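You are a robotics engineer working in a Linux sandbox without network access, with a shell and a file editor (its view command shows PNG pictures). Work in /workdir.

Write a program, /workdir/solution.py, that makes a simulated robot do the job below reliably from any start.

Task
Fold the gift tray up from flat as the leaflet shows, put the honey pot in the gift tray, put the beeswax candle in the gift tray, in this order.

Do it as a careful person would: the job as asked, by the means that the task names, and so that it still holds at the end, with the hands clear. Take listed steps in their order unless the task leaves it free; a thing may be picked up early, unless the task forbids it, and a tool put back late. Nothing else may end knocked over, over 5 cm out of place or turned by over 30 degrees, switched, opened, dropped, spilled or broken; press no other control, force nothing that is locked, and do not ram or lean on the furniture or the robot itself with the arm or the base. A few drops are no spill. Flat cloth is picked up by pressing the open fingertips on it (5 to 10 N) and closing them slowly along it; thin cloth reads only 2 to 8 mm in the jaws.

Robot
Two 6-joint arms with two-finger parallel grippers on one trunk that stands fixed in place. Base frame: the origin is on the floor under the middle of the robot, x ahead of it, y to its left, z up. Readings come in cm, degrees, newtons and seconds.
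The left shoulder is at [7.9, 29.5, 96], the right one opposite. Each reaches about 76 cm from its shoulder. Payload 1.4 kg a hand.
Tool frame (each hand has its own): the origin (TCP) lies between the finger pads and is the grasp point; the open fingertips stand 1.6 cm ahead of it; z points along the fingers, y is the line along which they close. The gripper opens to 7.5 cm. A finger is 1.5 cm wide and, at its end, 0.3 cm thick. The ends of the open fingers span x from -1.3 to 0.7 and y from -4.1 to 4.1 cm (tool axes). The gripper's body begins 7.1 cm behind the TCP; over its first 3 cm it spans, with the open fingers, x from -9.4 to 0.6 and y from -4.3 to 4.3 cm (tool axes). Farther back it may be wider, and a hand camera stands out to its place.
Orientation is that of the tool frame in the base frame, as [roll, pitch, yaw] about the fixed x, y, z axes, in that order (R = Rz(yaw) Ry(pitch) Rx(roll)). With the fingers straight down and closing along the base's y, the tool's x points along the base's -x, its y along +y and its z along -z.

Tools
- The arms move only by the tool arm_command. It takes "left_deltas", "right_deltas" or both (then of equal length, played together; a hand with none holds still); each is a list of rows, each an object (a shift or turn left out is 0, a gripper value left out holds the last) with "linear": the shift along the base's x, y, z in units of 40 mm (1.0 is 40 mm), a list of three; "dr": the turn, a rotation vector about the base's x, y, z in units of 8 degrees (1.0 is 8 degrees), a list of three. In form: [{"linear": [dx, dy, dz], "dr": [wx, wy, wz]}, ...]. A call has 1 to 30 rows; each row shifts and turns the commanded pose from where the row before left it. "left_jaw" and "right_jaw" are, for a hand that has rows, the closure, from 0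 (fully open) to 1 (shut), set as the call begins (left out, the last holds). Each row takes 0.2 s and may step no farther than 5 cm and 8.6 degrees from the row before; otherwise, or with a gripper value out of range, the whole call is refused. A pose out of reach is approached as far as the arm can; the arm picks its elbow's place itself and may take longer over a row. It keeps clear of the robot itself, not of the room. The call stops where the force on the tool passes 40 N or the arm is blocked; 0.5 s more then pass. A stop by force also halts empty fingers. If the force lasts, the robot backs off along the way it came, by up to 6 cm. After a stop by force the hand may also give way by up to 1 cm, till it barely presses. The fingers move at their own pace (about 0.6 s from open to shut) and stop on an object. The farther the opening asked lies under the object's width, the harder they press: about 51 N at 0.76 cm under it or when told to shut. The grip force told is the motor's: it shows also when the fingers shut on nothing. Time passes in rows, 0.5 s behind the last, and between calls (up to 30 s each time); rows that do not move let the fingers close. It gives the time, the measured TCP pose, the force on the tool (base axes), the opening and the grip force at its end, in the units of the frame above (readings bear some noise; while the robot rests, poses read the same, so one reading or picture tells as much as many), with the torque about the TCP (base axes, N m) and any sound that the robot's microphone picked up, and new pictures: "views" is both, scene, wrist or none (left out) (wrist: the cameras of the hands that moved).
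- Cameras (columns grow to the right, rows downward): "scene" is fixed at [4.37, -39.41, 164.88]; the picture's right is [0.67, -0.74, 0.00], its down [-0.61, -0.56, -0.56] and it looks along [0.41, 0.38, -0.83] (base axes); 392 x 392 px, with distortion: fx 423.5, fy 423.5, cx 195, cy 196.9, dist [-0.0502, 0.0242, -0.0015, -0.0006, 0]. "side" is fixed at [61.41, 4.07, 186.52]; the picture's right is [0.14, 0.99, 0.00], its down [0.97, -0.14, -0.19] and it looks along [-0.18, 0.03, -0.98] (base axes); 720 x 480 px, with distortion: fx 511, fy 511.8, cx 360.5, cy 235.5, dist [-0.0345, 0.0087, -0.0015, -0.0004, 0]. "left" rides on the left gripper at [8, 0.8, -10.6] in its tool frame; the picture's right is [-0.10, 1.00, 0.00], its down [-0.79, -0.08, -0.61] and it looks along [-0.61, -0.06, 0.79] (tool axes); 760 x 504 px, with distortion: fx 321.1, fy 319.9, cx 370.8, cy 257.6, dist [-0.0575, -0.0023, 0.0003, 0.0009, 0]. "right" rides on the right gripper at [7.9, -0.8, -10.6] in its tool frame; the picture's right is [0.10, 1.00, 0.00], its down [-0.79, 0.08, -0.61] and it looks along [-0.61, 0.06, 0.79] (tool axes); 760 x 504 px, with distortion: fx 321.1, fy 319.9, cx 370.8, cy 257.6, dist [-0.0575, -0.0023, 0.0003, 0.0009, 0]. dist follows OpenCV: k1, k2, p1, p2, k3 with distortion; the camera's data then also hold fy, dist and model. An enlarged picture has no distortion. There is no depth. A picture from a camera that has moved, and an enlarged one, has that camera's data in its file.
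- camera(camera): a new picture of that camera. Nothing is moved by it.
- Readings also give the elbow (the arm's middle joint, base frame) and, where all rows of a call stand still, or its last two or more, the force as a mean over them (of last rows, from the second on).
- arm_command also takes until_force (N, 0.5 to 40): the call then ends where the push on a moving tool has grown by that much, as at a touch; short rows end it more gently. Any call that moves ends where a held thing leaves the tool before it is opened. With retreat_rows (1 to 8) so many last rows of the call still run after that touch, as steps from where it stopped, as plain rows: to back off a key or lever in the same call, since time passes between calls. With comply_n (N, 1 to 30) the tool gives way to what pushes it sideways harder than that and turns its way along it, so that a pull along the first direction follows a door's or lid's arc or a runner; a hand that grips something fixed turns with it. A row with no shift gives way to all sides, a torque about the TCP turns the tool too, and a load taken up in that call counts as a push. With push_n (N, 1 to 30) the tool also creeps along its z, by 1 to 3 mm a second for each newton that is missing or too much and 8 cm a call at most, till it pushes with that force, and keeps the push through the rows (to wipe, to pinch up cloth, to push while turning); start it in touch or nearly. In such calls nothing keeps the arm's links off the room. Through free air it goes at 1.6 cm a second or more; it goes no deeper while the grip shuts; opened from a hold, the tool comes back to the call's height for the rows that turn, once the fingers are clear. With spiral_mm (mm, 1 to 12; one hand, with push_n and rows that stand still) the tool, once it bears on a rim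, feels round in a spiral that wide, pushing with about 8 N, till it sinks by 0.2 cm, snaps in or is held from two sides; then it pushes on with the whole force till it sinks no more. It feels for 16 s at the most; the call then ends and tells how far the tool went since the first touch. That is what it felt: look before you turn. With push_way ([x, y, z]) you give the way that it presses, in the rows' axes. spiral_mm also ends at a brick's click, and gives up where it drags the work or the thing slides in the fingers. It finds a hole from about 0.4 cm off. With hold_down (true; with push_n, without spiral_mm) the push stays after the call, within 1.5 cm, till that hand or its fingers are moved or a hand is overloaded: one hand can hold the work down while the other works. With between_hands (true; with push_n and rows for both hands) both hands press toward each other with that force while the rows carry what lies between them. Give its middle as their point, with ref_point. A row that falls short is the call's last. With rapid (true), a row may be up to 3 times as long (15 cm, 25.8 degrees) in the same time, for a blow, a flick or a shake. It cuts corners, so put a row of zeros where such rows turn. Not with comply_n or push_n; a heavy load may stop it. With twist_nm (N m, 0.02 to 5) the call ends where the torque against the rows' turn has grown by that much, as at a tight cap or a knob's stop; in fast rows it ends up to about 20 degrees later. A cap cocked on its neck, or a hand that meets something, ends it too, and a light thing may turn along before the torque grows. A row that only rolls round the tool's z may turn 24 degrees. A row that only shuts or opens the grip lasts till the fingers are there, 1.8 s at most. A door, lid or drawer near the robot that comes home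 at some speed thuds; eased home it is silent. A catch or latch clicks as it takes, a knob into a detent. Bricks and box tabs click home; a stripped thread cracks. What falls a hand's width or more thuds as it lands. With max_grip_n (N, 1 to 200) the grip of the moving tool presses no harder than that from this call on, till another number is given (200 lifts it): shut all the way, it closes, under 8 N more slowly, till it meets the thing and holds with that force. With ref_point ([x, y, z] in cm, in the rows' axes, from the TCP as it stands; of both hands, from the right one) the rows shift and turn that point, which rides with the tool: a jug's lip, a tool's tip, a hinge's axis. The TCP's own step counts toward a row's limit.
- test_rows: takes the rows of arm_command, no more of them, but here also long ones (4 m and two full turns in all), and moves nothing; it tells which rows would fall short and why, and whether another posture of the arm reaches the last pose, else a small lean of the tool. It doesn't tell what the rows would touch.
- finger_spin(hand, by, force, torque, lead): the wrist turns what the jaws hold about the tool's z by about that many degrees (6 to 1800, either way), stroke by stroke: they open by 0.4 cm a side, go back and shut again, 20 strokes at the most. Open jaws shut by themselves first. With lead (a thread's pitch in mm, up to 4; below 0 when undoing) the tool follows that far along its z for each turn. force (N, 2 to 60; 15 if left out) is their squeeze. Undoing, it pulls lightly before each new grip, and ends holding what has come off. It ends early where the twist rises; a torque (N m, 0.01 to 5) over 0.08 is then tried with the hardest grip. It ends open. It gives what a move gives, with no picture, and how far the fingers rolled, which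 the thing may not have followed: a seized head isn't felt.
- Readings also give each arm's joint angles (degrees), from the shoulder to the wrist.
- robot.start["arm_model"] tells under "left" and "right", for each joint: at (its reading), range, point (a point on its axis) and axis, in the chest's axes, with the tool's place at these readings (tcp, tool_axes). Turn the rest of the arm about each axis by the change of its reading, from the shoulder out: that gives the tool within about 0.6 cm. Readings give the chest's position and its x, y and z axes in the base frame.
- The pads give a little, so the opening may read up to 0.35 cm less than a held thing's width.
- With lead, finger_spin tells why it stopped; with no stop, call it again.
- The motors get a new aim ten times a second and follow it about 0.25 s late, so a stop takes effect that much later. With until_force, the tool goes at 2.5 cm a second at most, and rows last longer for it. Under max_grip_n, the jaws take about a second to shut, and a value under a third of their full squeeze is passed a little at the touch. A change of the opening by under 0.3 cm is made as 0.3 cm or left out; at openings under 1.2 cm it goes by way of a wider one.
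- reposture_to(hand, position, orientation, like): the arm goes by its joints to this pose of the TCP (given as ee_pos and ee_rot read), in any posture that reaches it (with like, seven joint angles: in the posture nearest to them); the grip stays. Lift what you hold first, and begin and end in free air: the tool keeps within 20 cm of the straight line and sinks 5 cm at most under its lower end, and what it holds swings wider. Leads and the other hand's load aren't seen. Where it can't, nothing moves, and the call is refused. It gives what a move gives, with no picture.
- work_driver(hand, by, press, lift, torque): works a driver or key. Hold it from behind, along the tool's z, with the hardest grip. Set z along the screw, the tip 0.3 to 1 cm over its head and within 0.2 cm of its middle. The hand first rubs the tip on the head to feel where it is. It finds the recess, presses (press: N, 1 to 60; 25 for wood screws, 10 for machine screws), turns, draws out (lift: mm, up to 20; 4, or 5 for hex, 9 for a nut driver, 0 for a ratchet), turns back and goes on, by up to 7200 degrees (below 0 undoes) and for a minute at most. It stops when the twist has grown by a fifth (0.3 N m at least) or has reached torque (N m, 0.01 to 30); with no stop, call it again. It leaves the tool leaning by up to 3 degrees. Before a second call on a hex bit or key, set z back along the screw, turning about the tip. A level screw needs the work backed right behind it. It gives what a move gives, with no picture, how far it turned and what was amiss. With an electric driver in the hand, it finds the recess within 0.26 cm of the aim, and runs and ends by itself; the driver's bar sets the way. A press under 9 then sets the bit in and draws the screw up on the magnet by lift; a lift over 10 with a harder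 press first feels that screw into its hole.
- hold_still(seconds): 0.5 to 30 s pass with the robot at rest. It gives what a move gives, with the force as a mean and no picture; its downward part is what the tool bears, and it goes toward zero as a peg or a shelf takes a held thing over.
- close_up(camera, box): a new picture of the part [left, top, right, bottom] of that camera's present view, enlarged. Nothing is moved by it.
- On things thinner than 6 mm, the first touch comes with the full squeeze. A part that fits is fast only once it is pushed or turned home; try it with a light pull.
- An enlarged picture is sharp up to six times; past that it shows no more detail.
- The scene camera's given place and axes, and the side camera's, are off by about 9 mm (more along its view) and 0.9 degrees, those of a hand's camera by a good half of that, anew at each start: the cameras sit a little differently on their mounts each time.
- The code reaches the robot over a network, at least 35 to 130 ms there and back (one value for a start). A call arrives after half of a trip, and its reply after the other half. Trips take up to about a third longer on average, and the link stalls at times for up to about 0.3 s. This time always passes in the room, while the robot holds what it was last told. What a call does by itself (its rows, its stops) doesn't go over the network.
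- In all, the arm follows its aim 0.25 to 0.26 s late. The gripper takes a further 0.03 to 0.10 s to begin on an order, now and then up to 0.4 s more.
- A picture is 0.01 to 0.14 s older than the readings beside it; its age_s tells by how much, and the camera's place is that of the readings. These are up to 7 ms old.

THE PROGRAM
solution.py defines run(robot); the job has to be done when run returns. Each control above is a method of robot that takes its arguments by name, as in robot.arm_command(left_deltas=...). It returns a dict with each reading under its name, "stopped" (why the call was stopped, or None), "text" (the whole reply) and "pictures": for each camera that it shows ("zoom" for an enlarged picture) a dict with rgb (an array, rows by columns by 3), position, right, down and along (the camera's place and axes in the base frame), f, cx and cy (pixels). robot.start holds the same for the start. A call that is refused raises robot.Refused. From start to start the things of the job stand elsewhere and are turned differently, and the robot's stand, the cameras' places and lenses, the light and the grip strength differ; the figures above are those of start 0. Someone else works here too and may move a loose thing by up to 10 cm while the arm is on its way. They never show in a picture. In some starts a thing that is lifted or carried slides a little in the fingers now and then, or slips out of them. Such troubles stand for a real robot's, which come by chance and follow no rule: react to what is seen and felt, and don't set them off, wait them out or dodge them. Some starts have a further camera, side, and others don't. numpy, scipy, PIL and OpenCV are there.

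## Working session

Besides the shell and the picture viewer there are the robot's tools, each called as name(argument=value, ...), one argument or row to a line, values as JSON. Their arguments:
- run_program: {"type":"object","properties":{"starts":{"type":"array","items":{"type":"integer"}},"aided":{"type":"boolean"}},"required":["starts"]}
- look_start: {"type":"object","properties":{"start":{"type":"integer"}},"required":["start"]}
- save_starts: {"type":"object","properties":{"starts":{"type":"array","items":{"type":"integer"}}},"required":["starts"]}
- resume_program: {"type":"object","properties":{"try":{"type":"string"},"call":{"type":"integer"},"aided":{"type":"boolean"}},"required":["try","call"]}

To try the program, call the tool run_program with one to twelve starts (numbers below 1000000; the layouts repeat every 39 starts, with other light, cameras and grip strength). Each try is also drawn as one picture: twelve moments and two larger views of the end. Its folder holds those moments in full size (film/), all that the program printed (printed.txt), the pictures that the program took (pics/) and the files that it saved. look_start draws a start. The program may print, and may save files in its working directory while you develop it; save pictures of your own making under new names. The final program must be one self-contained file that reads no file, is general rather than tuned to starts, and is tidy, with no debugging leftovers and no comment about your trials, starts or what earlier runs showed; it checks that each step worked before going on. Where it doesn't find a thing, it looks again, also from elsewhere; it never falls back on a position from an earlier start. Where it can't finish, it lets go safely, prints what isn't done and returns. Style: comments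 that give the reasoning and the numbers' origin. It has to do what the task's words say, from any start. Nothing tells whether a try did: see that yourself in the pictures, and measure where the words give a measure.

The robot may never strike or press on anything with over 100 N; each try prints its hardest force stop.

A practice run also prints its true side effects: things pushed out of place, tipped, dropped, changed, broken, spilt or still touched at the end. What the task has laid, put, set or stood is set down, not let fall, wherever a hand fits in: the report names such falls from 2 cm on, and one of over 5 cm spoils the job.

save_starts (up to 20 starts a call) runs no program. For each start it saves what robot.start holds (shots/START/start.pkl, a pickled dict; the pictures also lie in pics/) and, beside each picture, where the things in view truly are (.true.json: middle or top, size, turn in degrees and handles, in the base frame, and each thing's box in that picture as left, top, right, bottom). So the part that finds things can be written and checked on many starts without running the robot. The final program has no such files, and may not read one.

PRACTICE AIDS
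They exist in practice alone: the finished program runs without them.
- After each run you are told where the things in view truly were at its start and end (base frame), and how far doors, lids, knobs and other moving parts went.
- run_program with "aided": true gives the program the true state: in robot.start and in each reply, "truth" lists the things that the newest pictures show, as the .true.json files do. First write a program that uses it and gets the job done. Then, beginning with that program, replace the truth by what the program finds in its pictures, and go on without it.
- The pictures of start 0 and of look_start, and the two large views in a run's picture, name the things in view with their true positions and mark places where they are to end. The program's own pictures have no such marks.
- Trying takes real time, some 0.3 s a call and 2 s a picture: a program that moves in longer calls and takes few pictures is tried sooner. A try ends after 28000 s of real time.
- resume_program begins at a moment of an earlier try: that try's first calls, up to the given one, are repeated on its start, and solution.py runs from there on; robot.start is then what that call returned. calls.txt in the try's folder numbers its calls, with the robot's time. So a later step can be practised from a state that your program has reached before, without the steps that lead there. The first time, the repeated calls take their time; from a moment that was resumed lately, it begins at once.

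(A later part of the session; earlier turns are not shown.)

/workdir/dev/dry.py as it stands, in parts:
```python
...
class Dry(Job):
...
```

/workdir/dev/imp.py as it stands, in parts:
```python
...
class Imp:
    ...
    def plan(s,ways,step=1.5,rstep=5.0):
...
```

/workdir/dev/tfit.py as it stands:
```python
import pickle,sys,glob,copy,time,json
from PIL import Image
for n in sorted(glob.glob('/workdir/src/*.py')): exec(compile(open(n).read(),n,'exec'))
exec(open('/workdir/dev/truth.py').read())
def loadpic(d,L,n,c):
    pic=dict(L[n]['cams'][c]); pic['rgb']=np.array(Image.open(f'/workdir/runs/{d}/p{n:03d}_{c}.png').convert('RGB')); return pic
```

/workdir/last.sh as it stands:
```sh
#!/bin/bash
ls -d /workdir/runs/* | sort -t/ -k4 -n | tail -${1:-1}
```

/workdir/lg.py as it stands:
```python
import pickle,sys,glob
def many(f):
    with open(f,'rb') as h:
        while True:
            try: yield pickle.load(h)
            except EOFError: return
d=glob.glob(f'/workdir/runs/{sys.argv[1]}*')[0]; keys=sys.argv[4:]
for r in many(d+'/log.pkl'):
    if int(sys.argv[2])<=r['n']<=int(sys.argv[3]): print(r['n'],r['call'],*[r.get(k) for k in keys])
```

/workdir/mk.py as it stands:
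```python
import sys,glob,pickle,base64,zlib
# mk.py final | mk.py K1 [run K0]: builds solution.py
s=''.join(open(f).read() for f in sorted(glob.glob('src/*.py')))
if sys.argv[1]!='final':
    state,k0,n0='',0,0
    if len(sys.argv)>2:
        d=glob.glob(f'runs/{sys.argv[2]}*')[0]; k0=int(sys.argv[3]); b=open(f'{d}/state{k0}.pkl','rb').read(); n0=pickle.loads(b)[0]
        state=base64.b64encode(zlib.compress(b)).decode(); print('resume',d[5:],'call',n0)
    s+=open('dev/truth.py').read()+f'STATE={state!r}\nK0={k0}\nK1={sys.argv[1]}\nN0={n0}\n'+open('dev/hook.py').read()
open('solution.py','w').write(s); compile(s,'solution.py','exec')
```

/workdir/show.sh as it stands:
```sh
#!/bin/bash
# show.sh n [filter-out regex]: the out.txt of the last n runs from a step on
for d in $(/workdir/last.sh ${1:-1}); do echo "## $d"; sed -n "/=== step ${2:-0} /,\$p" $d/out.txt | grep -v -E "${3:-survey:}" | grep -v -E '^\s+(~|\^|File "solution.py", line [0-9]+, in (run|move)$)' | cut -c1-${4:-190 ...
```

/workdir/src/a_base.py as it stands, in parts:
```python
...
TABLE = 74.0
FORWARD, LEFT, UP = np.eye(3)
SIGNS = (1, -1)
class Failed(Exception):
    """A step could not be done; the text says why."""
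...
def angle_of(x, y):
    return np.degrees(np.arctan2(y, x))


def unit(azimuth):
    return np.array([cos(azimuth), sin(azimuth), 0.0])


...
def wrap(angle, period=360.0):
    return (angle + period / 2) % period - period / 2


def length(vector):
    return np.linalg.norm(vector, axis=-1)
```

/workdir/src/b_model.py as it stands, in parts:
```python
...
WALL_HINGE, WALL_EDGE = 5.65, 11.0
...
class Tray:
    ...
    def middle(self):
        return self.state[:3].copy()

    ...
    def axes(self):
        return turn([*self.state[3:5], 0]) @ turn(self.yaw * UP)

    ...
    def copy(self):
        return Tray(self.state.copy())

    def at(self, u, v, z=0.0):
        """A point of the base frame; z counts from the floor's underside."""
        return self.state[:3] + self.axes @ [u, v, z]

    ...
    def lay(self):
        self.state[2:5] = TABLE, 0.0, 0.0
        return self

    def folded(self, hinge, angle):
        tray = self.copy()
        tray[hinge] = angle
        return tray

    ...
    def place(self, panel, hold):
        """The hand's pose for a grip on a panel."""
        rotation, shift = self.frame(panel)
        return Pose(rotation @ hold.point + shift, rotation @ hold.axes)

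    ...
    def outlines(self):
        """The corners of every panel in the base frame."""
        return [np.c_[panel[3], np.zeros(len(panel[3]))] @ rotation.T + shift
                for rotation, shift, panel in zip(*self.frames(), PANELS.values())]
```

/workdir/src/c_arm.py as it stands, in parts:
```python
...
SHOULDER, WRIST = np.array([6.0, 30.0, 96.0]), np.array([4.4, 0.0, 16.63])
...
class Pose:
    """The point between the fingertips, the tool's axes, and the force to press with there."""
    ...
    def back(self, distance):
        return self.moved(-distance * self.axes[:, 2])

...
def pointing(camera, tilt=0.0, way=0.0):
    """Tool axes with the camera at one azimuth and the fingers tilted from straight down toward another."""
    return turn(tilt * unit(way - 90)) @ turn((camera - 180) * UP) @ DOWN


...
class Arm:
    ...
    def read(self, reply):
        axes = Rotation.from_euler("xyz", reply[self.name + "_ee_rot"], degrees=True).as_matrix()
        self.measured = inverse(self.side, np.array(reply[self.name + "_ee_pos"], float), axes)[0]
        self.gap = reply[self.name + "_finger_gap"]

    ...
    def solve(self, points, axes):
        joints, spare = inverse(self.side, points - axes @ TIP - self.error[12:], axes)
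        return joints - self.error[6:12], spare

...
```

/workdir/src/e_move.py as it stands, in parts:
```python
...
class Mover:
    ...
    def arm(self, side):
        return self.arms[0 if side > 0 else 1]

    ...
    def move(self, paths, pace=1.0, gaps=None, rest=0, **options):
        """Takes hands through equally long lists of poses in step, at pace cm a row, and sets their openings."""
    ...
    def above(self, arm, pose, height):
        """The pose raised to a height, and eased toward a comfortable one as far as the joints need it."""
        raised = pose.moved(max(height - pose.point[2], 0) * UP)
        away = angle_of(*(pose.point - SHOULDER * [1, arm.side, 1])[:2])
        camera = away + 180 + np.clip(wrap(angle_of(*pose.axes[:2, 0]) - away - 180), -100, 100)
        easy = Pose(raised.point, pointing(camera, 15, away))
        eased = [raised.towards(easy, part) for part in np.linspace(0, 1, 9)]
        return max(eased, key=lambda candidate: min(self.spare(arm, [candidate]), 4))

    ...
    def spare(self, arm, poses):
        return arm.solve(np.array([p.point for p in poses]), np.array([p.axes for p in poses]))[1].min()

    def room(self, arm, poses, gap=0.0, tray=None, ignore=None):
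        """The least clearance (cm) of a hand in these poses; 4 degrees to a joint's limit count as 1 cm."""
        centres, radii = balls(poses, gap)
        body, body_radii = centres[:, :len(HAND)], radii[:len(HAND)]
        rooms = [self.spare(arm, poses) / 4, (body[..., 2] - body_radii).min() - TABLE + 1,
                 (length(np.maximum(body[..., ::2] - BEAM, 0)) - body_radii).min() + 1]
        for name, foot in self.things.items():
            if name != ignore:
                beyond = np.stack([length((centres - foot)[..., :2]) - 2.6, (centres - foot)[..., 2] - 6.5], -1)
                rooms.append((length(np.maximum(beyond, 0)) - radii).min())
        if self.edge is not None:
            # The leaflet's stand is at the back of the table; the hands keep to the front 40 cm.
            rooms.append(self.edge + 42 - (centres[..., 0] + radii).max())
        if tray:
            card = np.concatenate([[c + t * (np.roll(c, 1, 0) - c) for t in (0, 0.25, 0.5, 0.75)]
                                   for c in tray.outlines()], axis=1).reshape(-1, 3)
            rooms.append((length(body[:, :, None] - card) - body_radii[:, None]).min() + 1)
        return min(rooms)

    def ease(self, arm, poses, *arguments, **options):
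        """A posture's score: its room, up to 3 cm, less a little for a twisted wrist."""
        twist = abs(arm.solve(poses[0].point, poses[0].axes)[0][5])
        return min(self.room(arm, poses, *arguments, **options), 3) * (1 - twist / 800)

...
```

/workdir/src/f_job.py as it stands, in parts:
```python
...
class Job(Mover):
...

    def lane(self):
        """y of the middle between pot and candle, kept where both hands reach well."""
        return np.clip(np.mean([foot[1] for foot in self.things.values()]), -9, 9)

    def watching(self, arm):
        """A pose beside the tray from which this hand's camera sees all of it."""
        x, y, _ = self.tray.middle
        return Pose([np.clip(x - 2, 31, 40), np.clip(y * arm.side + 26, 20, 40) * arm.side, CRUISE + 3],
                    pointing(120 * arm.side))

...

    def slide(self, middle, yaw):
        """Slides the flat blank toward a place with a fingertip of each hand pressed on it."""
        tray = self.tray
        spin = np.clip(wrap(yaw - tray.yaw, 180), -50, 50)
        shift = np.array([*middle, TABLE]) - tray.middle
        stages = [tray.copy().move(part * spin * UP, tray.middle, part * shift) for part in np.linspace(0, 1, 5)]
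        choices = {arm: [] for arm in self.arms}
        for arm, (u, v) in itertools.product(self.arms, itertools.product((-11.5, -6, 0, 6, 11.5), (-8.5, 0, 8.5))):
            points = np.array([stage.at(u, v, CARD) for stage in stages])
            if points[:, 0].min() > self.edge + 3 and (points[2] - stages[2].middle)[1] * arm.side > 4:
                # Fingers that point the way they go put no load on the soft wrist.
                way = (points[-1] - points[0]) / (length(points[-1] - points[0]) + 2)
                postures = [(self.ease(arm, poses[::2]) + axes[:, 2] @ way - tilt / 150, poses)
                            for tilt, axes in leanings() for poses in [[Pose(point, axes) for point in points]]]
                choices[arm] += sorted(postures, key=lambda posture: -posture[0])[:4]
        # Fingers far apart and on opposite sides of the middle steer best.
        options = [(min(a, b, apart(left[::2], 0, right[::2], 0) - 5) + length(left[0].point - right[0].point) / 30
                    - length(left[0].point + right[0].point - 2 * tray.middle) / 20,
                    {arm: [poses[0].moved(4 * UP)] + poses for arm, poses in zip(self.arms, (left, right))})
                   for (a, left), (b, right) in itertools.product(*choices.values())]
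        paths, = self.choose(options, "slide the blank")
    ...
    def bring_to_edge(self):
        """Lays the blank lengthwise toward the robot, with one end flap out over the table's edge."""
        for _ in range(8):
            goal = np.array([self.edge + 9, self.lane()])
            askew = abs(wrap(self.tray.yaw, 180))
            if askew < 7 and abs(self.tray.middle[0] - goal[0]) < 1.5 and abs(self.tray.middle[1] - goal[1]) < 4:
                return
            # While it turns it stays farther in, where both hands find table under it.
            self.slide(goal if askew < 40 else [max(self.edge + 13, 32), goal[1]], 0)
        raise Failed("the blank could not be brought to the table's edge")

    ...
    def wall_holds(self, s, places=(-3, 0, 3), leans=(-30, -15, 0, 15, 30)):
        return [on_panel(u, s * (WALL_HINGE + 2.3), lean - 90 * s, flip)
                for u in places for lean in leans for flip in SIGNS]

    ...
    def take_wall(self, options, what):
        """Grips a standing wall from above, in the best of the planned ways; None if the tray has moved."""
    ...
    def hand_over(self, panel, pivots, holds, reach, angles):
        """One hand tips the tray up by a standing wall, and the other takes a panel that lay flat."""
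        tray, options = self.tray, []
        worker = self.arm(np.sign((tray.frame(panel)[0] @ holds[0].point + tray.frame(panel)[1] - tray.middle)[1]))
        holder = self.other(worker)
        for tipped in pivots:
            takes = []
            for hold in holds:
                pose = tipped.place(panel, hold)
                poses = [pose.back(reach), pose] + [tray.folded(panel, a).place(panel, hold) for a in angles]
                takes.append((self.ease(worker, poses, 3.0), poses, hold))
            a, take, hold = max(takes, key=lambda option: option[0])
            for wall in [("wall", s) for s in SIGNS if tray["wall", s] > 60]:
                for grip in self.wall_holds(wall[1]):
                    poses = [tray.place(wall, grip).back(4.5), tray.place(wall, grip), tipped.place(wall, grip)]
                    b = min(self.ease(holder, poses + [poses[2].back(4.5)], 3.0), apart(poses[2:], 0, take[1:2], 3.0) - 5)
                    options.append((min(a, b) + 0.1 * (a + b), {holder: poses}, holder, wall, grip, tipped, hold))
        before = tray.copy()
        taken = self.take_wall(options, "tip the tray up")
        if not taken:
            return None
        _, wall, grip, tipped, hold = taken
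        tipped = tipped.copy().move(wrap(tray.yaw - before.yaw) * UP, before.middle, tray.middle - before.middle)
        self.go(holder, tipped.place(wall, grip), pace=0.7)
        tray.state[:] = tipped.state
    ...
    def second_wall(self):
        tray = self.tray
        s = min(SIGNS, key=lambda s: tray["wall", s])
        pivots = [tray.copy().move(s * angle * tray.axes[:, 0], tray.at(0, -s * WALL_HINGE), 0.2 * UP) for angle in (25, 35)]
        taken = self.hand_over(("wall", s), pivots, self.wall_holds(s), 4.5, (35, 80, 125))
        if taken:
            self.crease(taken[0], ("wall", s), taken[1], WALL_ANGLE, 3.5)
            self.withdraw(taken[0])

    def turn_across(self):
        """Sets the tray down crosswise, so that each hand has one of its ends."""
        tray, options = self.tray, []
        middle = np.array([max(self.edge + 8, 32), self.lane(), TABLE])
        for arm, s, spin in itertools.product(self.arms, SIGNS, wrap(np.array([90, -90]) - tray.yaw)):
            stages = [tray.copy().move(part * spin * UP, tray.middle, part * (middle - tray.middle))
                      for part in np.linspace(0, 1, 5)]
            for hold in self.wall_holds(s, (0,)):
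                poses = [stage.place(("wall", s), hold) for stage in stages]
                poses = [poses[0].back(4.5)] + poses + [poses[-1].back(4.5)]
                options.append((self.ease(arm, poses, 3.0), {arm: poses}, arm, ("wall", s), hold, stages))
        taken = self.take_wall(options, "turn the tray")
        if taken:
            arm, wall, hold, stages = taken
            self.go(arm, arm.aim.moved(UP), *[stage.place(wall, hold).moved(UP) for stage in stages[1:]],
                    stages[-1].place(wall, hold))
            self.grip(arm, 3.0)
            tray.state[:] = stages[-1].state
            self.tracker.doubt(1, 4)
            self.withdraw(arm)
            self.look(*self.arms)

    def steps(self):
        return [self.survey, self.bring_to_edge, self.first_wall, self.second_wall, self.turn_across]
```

```bash
cd /workdir && python3 - <<'E'
s=open('src/e_move.py').read()
s=s.replace('''        away = angle_of(*(pose.point - SHOULDER * [1, arm.side, 1])[:2])
        camera = away + 180 + np.clip(wrap(angle_of(*pose.axes[:2, 0]) - away - 180), -100, 100)
        easy = Pose(raised.point, pointing(camera, 15, away))
''','''        outward = (pose.point - SHOULDER * [1, arm.side, 1])[:2]
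        away = angle_of(*outward)
        camera = away + 180 + np.clip(wrap(angle_of(*pose.axes[:2, 0]) - away - 180), -100, 100)
        easy = Pose(raised.point - max(length(outward) - 50, 0) * unit(away), pointing(camera, 20, away))
''')
s=s.replace("        return min(rooms)\n","        self.rooms = rooms\n        return min(rooms)\n")
open('src/e_move.py','w').write(s)
E
python3 dev/dry.py 5 | grep FAIL | cut -c1-150; cat > t.py <<'E'
exec(open('dev/dry.py').read().split("if __name__")[0])
for k in (2,16,28,33):
    j=Dry(k,1)
    for step in j.steps()[1:3]: step()
    tray=j.tray; s=min(SIGNS,key=lambda s:tray['wall',s]); w=j.arm(s*np.sign(tray.axes[1,1])); print(k,tray.state[:6],w.name)
    tipped=tray.copy().move(s*25*tray.axes[:,0],tray.at(0,-s*WALL_HINGE),0.2*UP)
    for hold in j.wall_holds(s,(0,)):
        pose=tipped.place(('wall',s),hold); poses=[pose.back(4.5),pose]+[tray.folded(('wall',s),a).place(('wall',s),hold) for a in (35,80,125)]
        if pose.axes[0,0]<0: j.room(w,poses,3); print(np.array(j.rooms),[round(float(j.spare(w,[p]))) for p in poses],w.solve(poses[-1].point,poses[-1].axes)[0])
E
python3 t.py
```

```text
2 e14 FAILED no posture was found to tip the tray up | slide 3.9, slide 3.5, seesaw 2.8 | 65s cpu 1s
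6 e32 FAILED no posture was found to tip the tray up | slide 3.9, slide 3.3, seesaw 4.4 | 61s cpu 1s
16 e18 FAILED no posture was found to tip the tray up | slide 3.9, slide 3.3, seesaw 4.3 | 64s cpu 1s
23 e16 FAILED no posture was found to tip the tray up | slide 3.9, slide 3.3, seesaw 4.1 | 65s cpu 1s
28 e32 FAILED no posture was found to tip the tray up | slide 3.1, slide 3.3, seesaw 4.4 | 60s cpu 1s
29 e34 FAILED no posture was found to tip the tray up | slide 3.7, slide 3.4, seesaw 4.4 | 64s cpu 1s
    slide the blank 400 3.9 [] l [38.83 21.56 74.3 ] cam135 tilt14 way45 r [25.17 -3.56 74.3 ] cam-135 tilt14 way135
    slide the blank 144 3.5 [] l [22.5 17.5 74.3] cam-180 tilt28 way180 r [22.5  0.5 74.3] cam-176 tilt28 way135
    seesaw the blank 192 2.8 [('wall', 1), 1.5] l [28.57 16.04 76.65] cam-178 tilt55 way-88 r [12.    4.02 73.77] cam-180 tilt36 way180
2 [23.36  8.99 74.    0.    0.    2.37] right
[-4.73  3.96 -1.   33.31 17.74 27.79] [-19, -10, -1, 47, 9] [ 75.2   65.06  59.37  79.95 127.57  72.16]
[-0.75  3.93 -1.   31.16 14.32 24.5 ] [9, 11, 20, 55, -3] [ 69.85  72.74  42.86  91.65 115.77  69.65]
[-5.33  3.44 -0.97 28.48 10.31 21.41] [25, 29, 32, 59, -21] [ 64.56  87.99  13.54 110.   104.48  66.9 ]
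[-6.24  2.53  2.68 26.59  7.56 16.12] [23, 26, 34, 44, -25] [ 59.55  90.08  13.54 113.63  93.73  63.83]
[-7.26  1.26  6.42 25.97  7.72 11.03] [21, 20, 28, 26, -29] [ 54.95  93.16  13.54 117.69  83.54  60.31]
    slide the blank 480 3.9 [] l [37.25 21.75 74.3 ] cam135 tilt14 way45 r [26.75 -4.85 74.3 ] cam-135 tilt0 way0
    slide the blank 144 3.3 [] l [32.75 16.95 74.3 ] cam180 tilt28 way-90 r [26.75 -0.05 74.3 ] cam-135 tilt28 way135
    seesaw the blank 192 4.3 [('wall', 1), 3] l [32.38 15.54 76.65] cam-177 tilt55 way-87 r [14.75  5.28 73.25] cam-180 tilt22 way180
16 [27.24  8.44 74.    0.    0.    3.  ] right
[-1.45  3.96 -1.   26.75 12.82 27.96] [-6, -1, 7, 49, 12] [ 69.81  65.94  60.31  76.49 130.62  66.73]
[-1.03  3.93 -1.   24.86  9.9  24.68] [17, 21, 27, 60, -4] [ 64.78  76.77  37.58  92.96 119.    65.54]
[-5.04  3.44  2.14 22.6   6.59 21.56] [29, 34, 41, 55, -20] [ 59.81  88.85  14.9  109.02 107.92  63.67]
[-6.16  2.53  6.07 21.06  5.03 16.21] [22, 24, 33, 38, -25] [ 55.08  90.94  14.9  113.48  97.41  61.27]
[-7.85  1.26 10.06 20.86  5.55 11.16] [22, 20, 29, 17, -31] [ 50.72  93.96  14.9  118.18  87.48  58.3 ]
    slide the blank 256 3.1 [] l [51.5 17.5 74.3] cam-176 tilt28 way-45 r [39.5  0.5 74.3] cam-135 tilt28 way45
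    slide the blank 144 3.3 [] l [41.5 17.5 74.3] cam179 tilt14 way-135 r [41.5  0.5 74.3] cam-139 tilt28 way90
    seesaw the blank 192 4.4 [('wall', 1), 3] l [44.85 15.88 76.65] cam-167 tilt56 way-72 r [29.5   6.47 73.25] cam-180 tilt15 way180
28 [41.89  9.04 74.    0.    0.    0.32] right
[-2.87  3.96  9.02 30.08  6.95 28.92] [25, 26, 34, 70, -11] [ 55.66  88.63  13.43  89.03 132.74  50.21]
[-8.33  3.93 12.56 28.23  4.31 25.6 ] [39, 43, 50, 45, -33] [ 51.91  88.54  13.43  98.25 121.97  53.09]
[-13.15   3.44  16.8   26.07   1.48  22.6 ] [27, 30, 39, 18, -53] [ 48.1   89.53  13.43 105.62 111.48  53.91]
[-17.31   2.53  20.64  24.98  -0.35  17.52] [22, 22, 27, -9, -69] [ 44.39  91.42  13.43 112.15 101.4   53.44]
[-20.73   1.26  24.69  25.16  -1.02  12.31] [-23, -14, -13, -36, -83] [ 40.91  94.06  13.43 118.42  91.79  52.  ]
    slide the blank 320 3.9 [] l [33.68 22.71 74.3 ] cam179 tilt14 way-135 r [41.82 -4.71 74.3 ] cam-131 tilt28 way0
    slide the blank 144 3.3 [] l [33.75 17.5  74.3 ] cam176 tilt28 way-135 r [39.75  0.5  74.3 ] cam-135 tilt28 way45
    seesaw the blank 192 4.5 [('wall', 1), 3] l [37.52 15.63 76.65] cam-171 tilt56 way-75 r [21.75  7.24 73.25] cam-180 tilt15 way180
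33 [34.11  9.   74.    0.    0.   -3.45] right
[-1.83  3.96  0.16 26.4  13.86 28.86] [5, 8, 16, 60, -7] [ 62.75  84.99  17.28  94.98 132.46  64.96]
[-3.85  3.93  3.48 24.81 10.99 25.57] [26, 27, 36, 65, -15] [ 58.16  87.22  12.29 102.88 120.74  64.45]
[-7.39  3.44  7.81 23.9   7.37 22.65] [32, 36, 43, 49, -30] [ 53.58  88.16  12.29 107.67 109.52  63.03]
[-10.47   2.53  11.56  24.12   5.12  18.54] [23, 25, 33, 28, -42] [ 49.2   90.11  12.29 112.36  98.83  60.94]
[-13.03   1.26  15.56  25.47   4.76  13.88] [21, 20, 28, 2, -52] [ 45.15  92.93  12.29 117.25  88.68  58.19]
```

```bash
cd /workdir && python3 - <<'E'
s=open('src/e_move.py').read()
s=s.replace('''        if tray:
            card = np.concatenate([[c + t * (np.roll(c, 1, 0) - c) for t in (0, 0.25, 0.5, 0.75)]
                                   for c in tray.outlines()], axis=1).reshape(-1, 3)
            rooms.append((length(body[:, :, None] - card) - body_radii[:, None]).min() + 1)
''','''        if tray:
            rooms.append((length(body[:, :, None] - tray.rim()) - body_radii[:, None]).min() + 1)
''')
s=s.replace('''    def ease(self''','''    def berth(self, *trays):
        """How far the tray in these states stays from the pot and the candle."""
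        rim = np.concatenate([tray.rim() for tray in trays])
        return min(length((rim - foot)[:, :2]).min() - 2.6 for foot in self.things.values())

    def ease(self''')
open('src/e_move.py','w').write(s)
s=open('src/b_model.py').read()
s+='''
    def rim(self):
        """Points along all panels' outlines."""
        corners = self.outlines()
        return np.concatenate([c + t * (np.roll(c, 1, 0) - c) for c in corners for t in (0, 0.25, 0.5, 0.75)])

    def stages(self, middle, spin):
        """Five states on the way to a place and through a turn about the vertical."""
        shift = np.array([*middle[:2], TABLE]) - self.middle
        return [self.copy().move(part * spin * UP, self.middle, part * shift) for part in np.linspace(0, 1, 5)]
'''
s=s.replace('''        corners = self.outlines()
        return np.concatenate([c + t * (np.roll(c, 1, 0) - c) for c in corners for''','''        return np.concatenate([c + t * (np.roll(c, 1, 0) - c) for c in self.outlines() for''')
open('src/b_model.py','w').write(s)
s=open('src/f_job.py').read()
a=s.index("    def lane(self"); b=s.index("    def watching(self")
s=s[:a]+s[b:]
s=s.replace('''    def slide(self, middle, yaw):
        """Slides the flat blank toward a place with a fingertip of each hand pressed on it."""
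        tray = self.tray
        spin = np.clip(wrap(yaw - tray.yaw, 180), -50, 50)
        shift = np.array([*middle, TABLE]) - tray.middle
        stages = [tray.copy().move(part * spin * UP, tray.middle, part * shift) for part in np.linspace(0, 1, 5)]
''','''    def slide(self, stages):
        """Slides the flat blank through these states with a fingertip of each hand pressed on it."""
        tray = self.tray
''')
a=s.index("        for _ in range(8):\n            goal = np.array([self.edge + 9"); b=s.index("        raise Failed(\"the blank could not be brought")
s=s[:a]+'''        tray = self.tray
        for _ in range(8):
            askew, (x, y, _) = wrap(tray.yaw, 180), tray.middle
            plans = [tray.stages([self.edge + 9 if abs(askew) < 40 else max(self.edge + 13, 32), lane],
                                 np.clip(-askew, -50, 50)) for lane in np.arange(-14, 15, 2)]
            # Both hands work best in the middle, but the blank must pass the pot and the candle.
            stages = max(plans, key=lambda plan: 10 * min(self.berth(*plan[1:]), 3) - abs(plan[-1].middle[1]))
            if abs(askew) < 7 and abs(x - self.edge - 9) < 1.5 and abs(y - stages[-1].middle[1]) < 4:
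                return
            self.slide(stages)
'''+s[b:]
a=s.index("        middle = np.array([max(self.edge + 8, 32)"); b=s.index("        taken = self.take_wall(options, \"turn the tray\")")
s=s[:a]+'''        for spin, lane in itertools.product(wrap(np.array([90, -90]) - tray.yaw), (-6, -3, 0, 3, 6)):
            stages = tray.stages([max(self.edge + 7, 32), lane], spin)
            berth = min(self.berth(*stages[1:]) - 1, 3) - abs(lane) / 6
            for arm, s in itertools.product(self.arms, SIGNS):
                for hold in self.wall_holds(s, (0,)):
                    poses = [stage.place(("wall", s), hold) for stage in stages[::2]]
                    poses = [poses[0].back(4.5)] + poses + [poses[-1].back(4.5)]
                    options.append((min(self.ease(arm, poses, 3.0), berth) + berth / 10, {arm: poses}, arm, ("wall", s), hold, stages))
'''+s[b:]
s=s.replace('''                poses = [pose.back(reach), pose] + [tray.folded(panel, a).place(panel, hold) for a in angles]
''','''                poses = [pose.back(reach), pose] + [tipped.copy().lay().folded(panel, a).place(panel, hold) for a in angles]
''')
s=s.replace('''        pivots = [tray.copy().move(s * angle * tray.axes[:, 0], tray.at(0, -s * WALL_HINGE), 0.2 * UP) for angle in (25, 35)]
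''','''        pivots = [tray.copy().move(s * 28 * tray.axes[:, 0], tray.at(0, -s * WALL_HINGE), 0.2 * UP + s * over * tray.axes[:, 1])
                  for over in (0, 4, 8)]
''')
s=s.replace("options.append((min(a, b) + 0.1 * (a + b), {holder","options.append((min(a, b, self.berth(tipped)) + 0.1 * (a + b), {holder")
open('src/f_job.py','w').write(s)
E
python3 dev/dry.py 5 | cut -c1-150
```

```text
0 e29 ok | slide 3.2, slide 3.5, seesaw 4.4, tip 3.4, turn 3.1 | 124s cpu 1s
1 e22 ok | slide 3.7, slide 3.3, seesaw 4.4, tip 3.5, turn 3.2 | 122s cpu 1s
2 e14 ok | slide 4.0, slide 3.5, seesaw 1.5, tip 3.0, turn 3.1 | 124s cpu 1s
3 e22 ok | slide 4.0, slide 3.3, seesaw 4.4, tip 3.5, turn 3.2 | 124s cpu 1s
4 e23 ok | slide 3.7, slide 3.3, seesaw 4.4, tip 3.5, turn 3.2 | 125s cpu 1s
5 e19 ok | slide 4.0, slide 3.3, seesaw 4.4, tip 2.6, turn 2.8 | 125s cpu 1s
6 e32 ok | slide 3.8, slide 3.3, seesaw 4.3, tip 3.5, turn 3.2 | 125s cpu 1s
7 e23 ok | slide 4.0, slide 3.3, seesaw 4.4, tip 3.4, turn 3.2 | 122s cpu 1s
8 e28 ok | slide 3.2, seesaw 4.3, tip 3.5, turn 3.2 | 111s cpu 1s
9 e24 ok | slide 3.6, slide 3.5, seesaw 4.4, tip 3.5, turn 3.2 | 123s cpu 1s
10 e28 ok | slide 3.4, seesaw 4.3, tip 3.5, turn 3.2 | 111s cpu 1s
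11 e27 ok | slide 3.6, slide 3.2, seesaw 4.3, tip 3.5, turn 3.2 | 127s cpu 1s
12 e27 ok | slide 3.9, slide 3.2, seesaw 4.3, tip 3.5, turn 3.2 | 125s cpu 1s
13 e28 ok | slide 2.9, seesaw 4.4, tip 3.4, turn 3.2 | 113s cpu 1s
14 e21 ok | slide 3.5, slide 3.2, seesaw 4.4, tip 2.4, turn 2.7 | 121s cpu 1s
15 e29 ok | slide 3.5, slide 3.2, seesaw 4.3, tip 3.5, turn 3.1 | 125s cpu 1s
16 e18 ok | slide 3.9, slide 3.3, seesaw 4.2, tip 2.2, turn 2.8 | 125s cpu 1s
17 e28 ok | slide 3.7, slide 3.5, seesaw 4.3, tip 3.5, turn 3.2 | 124s cpu 1s
18 e33 ok | slide 3.6, slide 3.0, seesaw 4.3, tip 3.5, turn 3.2 | 126s cpu 1s
19 e17 ok | slide 4.0, slide 3.6, seesaw 4.2, tip 3.5, turn 3.1 | 122s cpu 1s
20 e22 ok | slide 3.5, slide 3.7, slide 3.3, seesaw 4.4, tip 3.5, turn 3.2 | 136s cpu 1s
21 e23 ok | slide 4.0, slide 3.3, seesaw 4.4, tip 3.5, turn 3.2 | 125s cpu 1s
22 e24 ok | slide 4.0, slide 3.3, seesaw 4.4, tip 3.5, turn 3.2 | 125s cpu 1s
23 e16 ok | slide 4.0, slide 3.3, seesaw 4.0, tip 3.4, turn 3.1 | 128s cpu 1s
24 e34 ok | slide 3.7, slide 3.4, seesaw 4.3, tip 3.5, turn 3.2 | 127s cpu 1s
25 e17 ok | slide 4.0, slide 3.3, seesaw 4.2, tip 2.4, turn 3.2 | 124s cpu 1s
26 e19 ok | slide 3.9, slide 3.7, slide 3.3, seesaw 4.4, tip 3.0, turn 3.2 | 133s cpu 1s
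27 e24 ok | slide 3.9, slide 3.3, seesaw 4.4, tip 3.5, turn 3.2 | 124s cpu 1s
28 e32 ok | slide 3.1, slide 3.4, seesaw 4.4, tip 3.4, turn 3.2 | 126s cpu 1s
29 e34 ok | slide 3.8, slide 3.4, seesaw 4.3, tip 3.5, turn 3.2 | 128s cpu 1s
30 e28 ok | slide 3.8, slide 3.2, seesaw 4.3, tip 3.5, turn 3.2 | 129s cpu 1s
31 e34 ok | slide 3.4, slide 3.4, seesaw 4.3, tip 3.5, turn 3.2 | 125s cpu 1s
32 e24 ok | slide 4.0, slide 3.3, seesaw 4.4, tip 3.5, turn 3.2 | 126s cpu 1s
33 e25 ok | slide 4.0, slide 3.2, seesaw 4.4, tip 3.5, turn 3.2 | 123s cpu 1s
34 e33 ok | slide 3.6, slide 3.3, seesaw 4.3, tip 3.5, turn 3.2 | 127s cpu 1s
35 e28 ok | slide 3.6, slide 3.2, seesaw 4.3, tip 3.5, turn 3.2 | 125s cpu 1s
36 e22 ok | slide 3.5, slide 3.6, slide 3.5, seesaw 4.4, tip 3.5, turn 3.2 | 133s cpu 1s
37 e28 ok | slide 3.8, slide 3.2, seesaw 4.3, tip 3.5, turn 3.2 | 123s cpu 1s
38 e28 ok | slide 3.0, seesaw 4.3, tip 3.5, turn 3.2 | 114s cpu 1s
```

```bash
cd /workdir && python3 mk.py 5
```

```text
(no output)
```

run_program(
  starts=[3],
  aided=true,
)

```text
start 3: the program ran to its end; ended at 52 s after 52 calls; force stops 1, the hardest at 40 N; side effects: gift tray left side is still touched; gift tray is still touched; picture: runs/023_start3/film.png
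truly, at the start (base frame, cm): gift tray middle [39.7, -2.0, 74.1], turned 68.0 degrees; honey pot middle [46.1, 36.5, 77.2], turned -99.0 degrees; gift tray inside top [39.3, -1.9, 74.3], turned 68.0 degrees; beeswax candle middle [44.3, -27.4, 76.7], turned -88.0 degrees; gift tray right back ear middle [36.1, 11.2, 74.1], turned to -0.0 degrees (shut 90.0, open 0.0); gift tray back wall middle [32.0, 1.0, 74.1], turned to -0.0 degrees (shut 90.0, open 0.0); gift tray right outer wall middle [43.9, 8.7, 74.1], turned to 0.0 degrees (shut 90.0, open 0.0); gift tray right wall top middle [45.0, 11.4, 74.1], turned to -0.0 degrees (shut 90.0, open 0.0); gift tray right inner wall middle [46.1, 14.2, 74.1], turned to -0.0 degrees (shut 90.0, open 0.0); gift tray right front ear middle [51.3, 5.1, 74.1], turned to -0.0 degrees (shut 90.0, open 0.0); gift tray left back ear middle [28.0, -9.2, 74.1], turned to 0.0 degrees (shut 90.0, open 0.0); gift tray front wall middle [47.4, -5.1, 74.1], turned to -0.0 degrees (shut 90.0, open 0.0); gift tray left outer wall middle [35.4, -12.7, 74.1], turned to 0.0 degrees (shut 90.0, open 0.0); gift tray left wall top middle [34.3, -15.5, 74.1], turned to -0.0 degrees (shut 90.0, open 0.0); gift tray left front ear middle [43.2, -15.2, 74.1], turned to -0.0 degrees (shut 90.0, open 0.0); gift tray left inner wall middle [33.2, -18.2, 74.1], turned to -0.0 degrees (shut 90.0, open 0.0)
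truly, at the end (base frame, cm): gift tray middle [31.8, -0.4, 76.4], turned 3.0 degrees; honey pot middle [46.1, 36.5, 77.2], turned -99.0 degrees; gift tray inside top [31.8, 0.0, 76.6], turned 3.0 degrees; beeswax candle middle [44.3, -27.4, 76.7], turned -88.0 degrees; gift tray left outer wall middle [20.8, -0.9, 73.3], turned to -8.0 degrees (shut 90.0, open 0.0); gift tray back wall middle [31.5, 7.9, 76.3], turned to 0.2 degrees (shut 90.0, open 0.0); gift tray left wall top middle [18.1, -1.1, 72.2], turned to 0.5 degrees (shut 90.0, open 0.0); gift tray left front ear middle [21.6, -9.1, 73.9], turned to 0.4 degrees (shut 90.0, open 0.0); gift tray left inner wall middle [15.3, -1.2, 71.1], turned to -0.0 degrees (shut 90.0, open 0.0); gift tray right back ear middle [42.1, 8.3, 79.0], turned to 0.6 degrees (shut 90.0, open 0.0); gift tray left back ear middle [20.9, 7.2, 73.6], turned to 0.7 degrees (shut 90.0, open 0.0); gift tray front wall middle [32.2, -8.7, 76.6], turned to -0.0 degrees (shut 90.0, open 0.0); gift tray right outer wall middle [43.0, 0.1, 79.2], turned to 0.1 degrees (shut 90.0, open 0.0); gift tray right wall top middle [45.9, 0.3, 80.0], turned to 0.0 degrees (shut 90.0, open 0.0); gift tray right inner wall middle [48.7, 0.4, 80.7], turned to 0.0 degrees (shut 90.0, open 0.0); gift tray right front ear middle [42.8, -8.0, 79.3], turned to 0.4 degrees (shut 90.0, open 0.0)
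truly, parts that move: gift tray right back ear turns from 90 (shut) to 0 (open) degrees: -0 at the start, -0.1 to 0.6 on the way, 0.6 at the end; gift tray back wall turns from 90 (shut) to 0 (open) degrees: -0 at the start, -0.1 to 0.2 on the way, 0.2 at the end; gift tray right outer wall turns from 90 (shut) to 0 (open) degrees: 0 at the start, 0 to 0.1 on the way, 0.1 at the end; gift tray right wall top turns from 90 (shut) to 0 (open) degrees: -0 at the start, -0 to -0 on the way, 0 at the end; gift tray right inner wall turns from 90 (shut) to 0 (open) degrees: -0 at the start, -0 to -0 on the way, 0 at the end; gift tray right front ear turns from 90 (shut) to 0 (open) degrees: -0 at the start, -0 to 0.4 on the way, 0.4 at the end; gift tray left back ear turns from 90 (shut) to 0 (open) degrees: 0 at the start, 0 to 0.7 on the way, 0.7 at the end; gift tray front wall turns from 90 (shut) to 0 (open) degrees: -0 at the start, -0 to 0.3 on the way, -0 at the end
FAILED in step 2 a move ended early (stopped in row 6 (left hand): the force on the tool passed its limit at 40 N (the readings are from after the stop); the commanded pose is now the measured one)
```

```bash
cd /workdir && ./show.sh 1 1 'slide:' | sed 's/-0\b/0/g'
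```

```text
## /workdir/runs/023_start3
=== step 1 call 11 t12
   choose slide the blank 320 best 4.0 took 4.0 [] l cam131 tilt28 way0 r cam-179 tilt14 way135
15 fit9 l ok  169/216 m6 (40.6,-1.5,0.0) l0,0 y69.3 W0/0 E0/0/0/0 O0/0/0/0/0/0 | T (39.7,-2.0,0.0) l0,0 y68.0 W0/0 E0/0/0/0 O0/0/0/0/0/0
15 fit10 r ok  176/184 m4 (40.7,-1.5,0.0) l0,0 y69.2 W0/0 E0/0/0/0 O0/0/0/0/0/0 | T (39.7,-2.0,0.0) l0,0 y68.0 W0/0 E0/0/0/0 O0/0/0/0/0/0
20 fit11 l ok  101/124 m1 (38.7,0.7,0.0) l0,0 y37.5 W0/0 E0/0/0/0 O0/0/0/0/0/0 | T (37.8,-1.2,0.1) l0,0 y37.0 W0/0 E0/0/0/0 O0/0/0/0/0/0
20 fit12 r ok  142/192 m0 (38.8,0.6,0.0) l0,0 y37.5 W0/0 E0/0/0/0 O0/0/0/0/0/0 | T (37.8,-1.2,0.1) l0,0 y37.0 W0/0 E0/0/0/0 O0/0/0/0/0/0
24 fit13 l ok  82/99 m1 (36.8,0.1,0.0) l0,0 y20.6 W0/0 E0/0/0/0 O0/0/0/0/0/0 | T (35.9,0.4,0.1) l0,0 y20.0 W0/0 E0/0/0/0 O0/0/0/0/0/0
24 fit14 r ok  133/174 m1 (36.9,0.2,0.0) l0,0 y20.5 W0/0 E0/0/0/0 O0/0/0/0/0/0 | T (35.9,0.4,0.1) l0,0 y20.0 W0/0 E0/0/0/0 O0/0/0/0/0/0
27 fit15 l ok  124/144 m2 (37.0,0.3,0.0) l0,0 y20.5 W0/0 E0/0/0/0 O0/0/0/0/0/0 | T (35.9,0.4,0.1) l0,0 y20.0 W0/0 E0/0/0/0 O0/0/0/0/0/0
27 fit16 r ok  132/164 m1 (37.1,0.3,0.0) l0,0 y20.6 W0/0 E0/0/0/0 O0/0/0/0/0/0 | T (35.9,0.4,0.1) l0,0 y20.0 W0/0 E0/0/0/0 O0/0/0/0/0/0
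   choose slide the blank 256 best 3.6 took 3.6 [] l cam176 tilt28 way-135 r cam-176 tilt28 way135
31 fit17 l ok  141/165 m6 (36.9,0.3,0.0) l0,0 y20.7 W0/0 E0/0/0/0 O0/0/0/0/0/0 | T (35.9,0.4,0.1) l0,0 y20.0 W0/0 E0/0/0/0 O0/0/0/0/0/0
31 fit18 r ok  147/186 m3 (36.9,0.2,0.0) l0,0 y20.7 W0/0 E0/0/0/0 O0/0/0/0/0/0 | T (35.9,0.4,0.1) l0,0 y20.0 W0/0 E0/0/0/0 O0/0/0/0/0/0
36 fit19 l ok  106/124 m1 (35.0,0.1,0.0) l0,0 y13.4 W0/0 E0/0/0/0 O0/0/0/0/0/0 | T (34.3,0.4,0.0) l0,0 y13.0 W0/0 E0/0/0/0 O0/0/0/0/0/0
36 fit20 r ok  118/161 m1 (35.1,0.1,0.0) l0,0 y13.4 W0/0 E0/0/0/0 O0/0/0/0/0/0 | T (34.3,0.4,0.0) l0,0 y13.0 W0/0 E0/0/0/0 O0/0/0/0/0/0
40 fit21 l ok  103/114 m0 (33.0,0.1,0.0) l0,0 y3.5 W0/0 E0/0/0/0 O0/0/0/0/0/0 | T (32.2,0.4,0.0) l0,0 y3.0 W0/0 E1/1/0/0 O0/0/0/0/0/0
40 fit22 r ok  107/143 m2 (33.1,0.1,0.0) l0,0 y3.4 W0/0 E0/0/0/0 O0/0/0/0/0/0 | T (32.2,0.4,0.0) l0,0 y3.0 W0/0 E1/1/0/0 O0/0/0/0/0/0
43 fit23 l ok  131/143 m2 (33.0,0.2,0.0) l0,0 y3.5 W0/0 E0/0/0/0 O0/0/0/0/0/0 | T (32.2,0.4,0.1) l0,0 y3.0 W0/0 E1/1/0/0 O0/0/0/0/0/0
43 fit24 r ok  116/139 m2 (33.1,0.2,0.0) l0,0 y3.5 W0/0 E0/0/0/0 O0/0/0/0/0/0 | T (32.2,0.4,0.1) l0,0 y3.0 W0/0 E1/1/0/0 O0/0/0/0/0/0
=== step 2 call 43 t42
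   choose seesaw the blank 192 best 4.3 took 4.3 [('wall', 1), 3] l cam-164 tilt56 way-68 r cam-180 tilt22 way180
45 t47 first_wall:1096 l aim [35.41 11.65  5.66] off [0.46  0.13 0.2 ] [0.5 1.2 0.1] gap 5.5
45 t47 first_wall:1096 r aim [20.8  -3.09  3.31] off [0.27 0.16 0.09] [0.3  0.3  0.3] gap 0.0
47 fit25 l ok  118/149 m4 (33.1,0.2,0.0) l0,0 y3.7 W0/0 E0/0/0/0 O0/0/0/0/0/0 | T (32.2,0.4,0.1) l0,0 y3.0 W0/0 E1/1/0/0 O0/0/0/0/0/0
47 fit26 r ok  96/126 m4 (33.1,0.2,0.0) l0,0 y3.7 W0/0 E0/0/0/0 O0/0/0/0/0/0 | T (32.2,0.4,0.1) l0,0 y3.0 W0/0 E1/1/0/0 O0/0/0/0/0/0
48 t49 first_wall:1099 l aim [35.41 11.65  2.66] off [0.24  0.1  0.1 ] [0.3 1.1 0.3] gap 5.5
48 t49 first_wall:1099 r aim [20.8  -3.09  0.31] off [0.26 0.16  0.36] [0.4  0.4  0.3] gap 0.0
49 t50 first_wall:1105 r aim [20.8  -3.09 0.47] off [0.22 0.11  0.56] [0.4  0.3  0.3] gap 0.0
51 fit27 l BAD 42/87 m2 (32.9,0.2,1.9) l0,-11 y3.7 W0/0 E0/0/0/0 O0/0/0/0/0/0 | T (31.8,0.4,2.4) l14,0 y3.0 W0/0 E1/1/0/0 O0/0/0/-8/0/0
51 fit28 r ok  96/105 m2 (32.8,0.2,2.4) l0,-14 y3.7 W1/1 E0/2/0/-1 O0/0/0/-2/0/0 | T (31.8,0.4,2.4) l14,0 y3.0 W0/0 E1/1/0/0 O0/0/0/-8/0/0
   !! 52 ['stopped=stopped in row 6 (left hand): the force on the tool passed its limit at 40 N (the readings are from after the stop); the commanded pose is now the measured one']
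52 t52 first_wall:1114 l aim [35.55  9.01  2.66] off [0. 0. 0.] [0. 0. 0.] gap 5.5
Traceback (most recent call last):
  File "solution.py", line 1114, in first_wall
    self.go(hand, scoop.moved((tray.at(*spot) - flat.at(*spot)) * [1, 1, 0]), pace=0.8)
  File "solution.py", line 792, in go
    self.move({arm: list(poses)}, gaps=None if gap is None else {arm: gap}, **options)
<run_path>.Failed: a move ended early (stopped in row 6 (left hand): the force on the tool passed its limit at 40 N (the readings are from after the stop); the commanded pose is now the meas
```

```bash
cd /workdir && python3 lg.py 023 45 52 left_ee_pos left_force left_wrist_torque right_force; ls runs/023_start3/film; python3 - <<'E'
from PIL import Image
import glob
d='/workdir/runs/023_start3/'
ims=[Image.open(d+f).convert('RGB') for f in ('o027.jpg','o028.jpg')]+[Image.open(sorted(glob.glob(d+'film/*'))[k]).convert('RGB') for k in (-1,-2)]
m=Image.new('RGB',(1520,1008))
for k,i in enumerate(ims): i.thumbnail((760,504)); m.paste(i,((k%2)*760,(k//2)*504))
m.save('/workdir/v.png')
E
```

```text
45 arm_command [33.75, 12.4, 80.49] [0.1, 0.2, 2.3] [0.14, 0.05, 0.02] [0.3, -0.5, 2.1]
46 camera None None None None
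47 camera None None None None
48 arm_command [34.08, 12.35, 77.48] [-3.1, 0.3, 3.5] [-0.01, 0.06, -0.01] [-0.3, 0.1, 3.3]
49 arm_command [34.23, 12.34, 77.54] [-2.8, 0.4, 4.0] [0.02, 0.06, 0.01] [-0.3, -0.2, 4.9]
50 camera None None None None
51 camera None None None None
52 arm_command [34.36, 9.6, 77.62] [1.9, -2.0, -0.4] [-0.03, -0.03, 0.04] [0.2, -0.2, 0.6]
00_0s.png
01_6s.png
02_12s.png
03_18s.png
04_23s.png
05_28s.png
06_28s.png
07_33s.png
08_40s.png
09_47s.png
10_52s.png
11_52s.png
```

View /workdir/v.png

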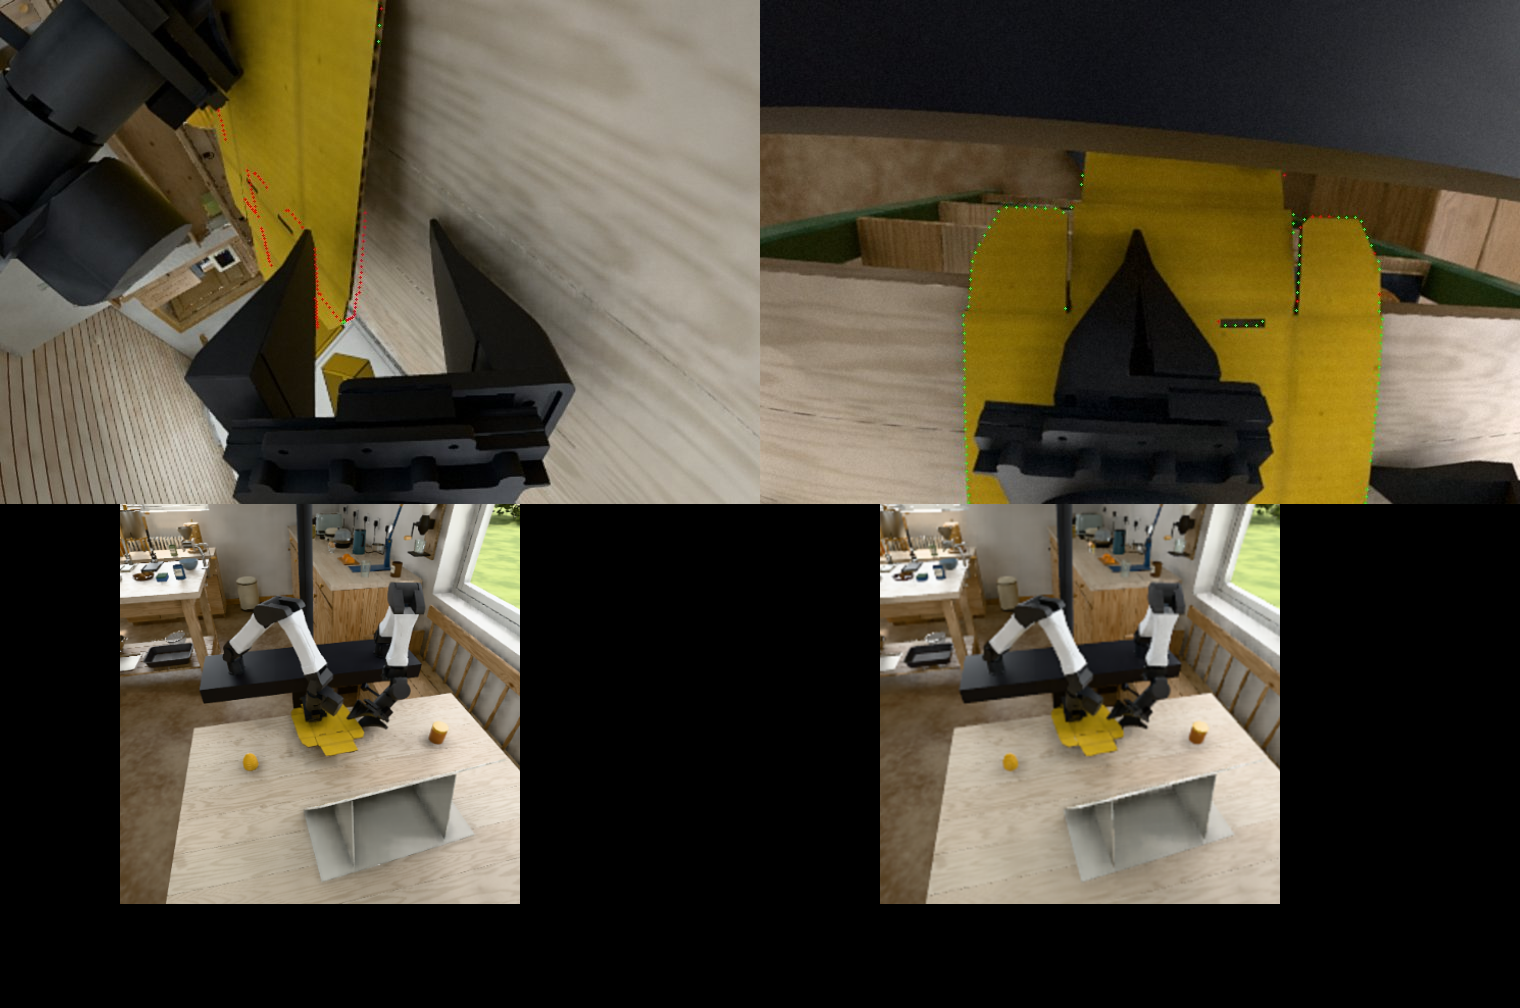

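```bash
cd /workdir && python3 lg.py 023 52 52 text kw | cut -c1-2500; cat > dev/probe.py <<'E'
import pickle
def run(robot):
    for k in range(8):
        r=robot.arm_command(left_deltas=[{'linear':[0,-0.15,0]}],views='wrist' if k%3==0 else None) if k%3==0 else robot.arm_command(left_deltas=[{'linear':[0,-0.15,0]}])
        print(r['left_ee_pos'],r['left_ee_rot'],r['left_force'],r['stopped'])
E
cp dev/probe.py solution.py
```

```text
52 arm_command clock: 52.3
left_ee_pos: [34.36, 9.6, 77.62]
left_ee_rot: [-124.4, 6.3, -162.2]
left_force: [1.9, -2.0, -0.4]
left_wrist_torque: [-0.03, -0.03, 0.04]
left_finger_gap: 5.5
left_finger_force: 0.0
left_joint angles: [13.0, 35.2, 0.0, 144.7, -40.2, 47.4, 43.8]
left_elbow: [22.8, 26.09, 117.6]
right_ee_pos: [20.93, -4.88, 75.69]
right_ee_rot: [-175.5, -25.1, 178.8]
right_force: [0.2, -0.2, 0.6]
right_wrist_torque: [0.06, -0.09, 0.05]
right_finger_gap: 0.0
right_finger_force: 44.3
right_joint angles: [45.2, 48.3, 0.0, 100.4, 52.4, 75.4, 42.6]
right_elbow: [21.3, -14.6, 113.6]
left joints allow a turn about the tool's z of: [170.0, -70.0]
chest position: [-0.01, 0.0, 96.0]
chest axes: [[1.0, 0.0, 0.0], [0.0, 1.0, 0.0], [0.0, 0.0, 1.0]]
stops so far: 1, the hardest at 40 N
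stopped in row 6 (left hand): the force on the tool passed its limit at 40 N (the readings are from after the stop); the commanded pose is now the measured one {'left_deltas': [{'linear': [-0.23947509507206632, -0.20344367248483985, -0.07948859960684018], 'dr': [0.04409881207485005, 0.13983735129047747, -0.03341352402857412]}, {'linear': [-0.09631949363241432, -0.1677963843052095, -0.027643815719819997], 'dr': [0.009042027980599108, 0.05905251606482606, 0.0034149487785989628]}, {'linear': [-0.005336439489722622, -0.1829546728164404, 0.0017041240454496176], 'dr': [-0.0016493937265365712, -0.005176801119231045, 0.003180859788580229]}, {'linear': [0.09268715698738994, -0.20736618099726778, 0.03701822392122622], 'dr': [-0.018998778969262255, -0.07479147147925387, 0.0029533922291011204]}, {'linear': [0.17744350547815202, -0.23627453983447122, 0.07455027226574629], 'dr': [-0.03986391199836038, -0.1360878462651574, 0.002706300890330693]}, {'linear': [-0.010014669868466441, -0.1898826897748327, 0.003566337399711017], 'dr': [-0.006683246556711341, -0.001957529921081417, 0.0024513464769912617]}]}
```

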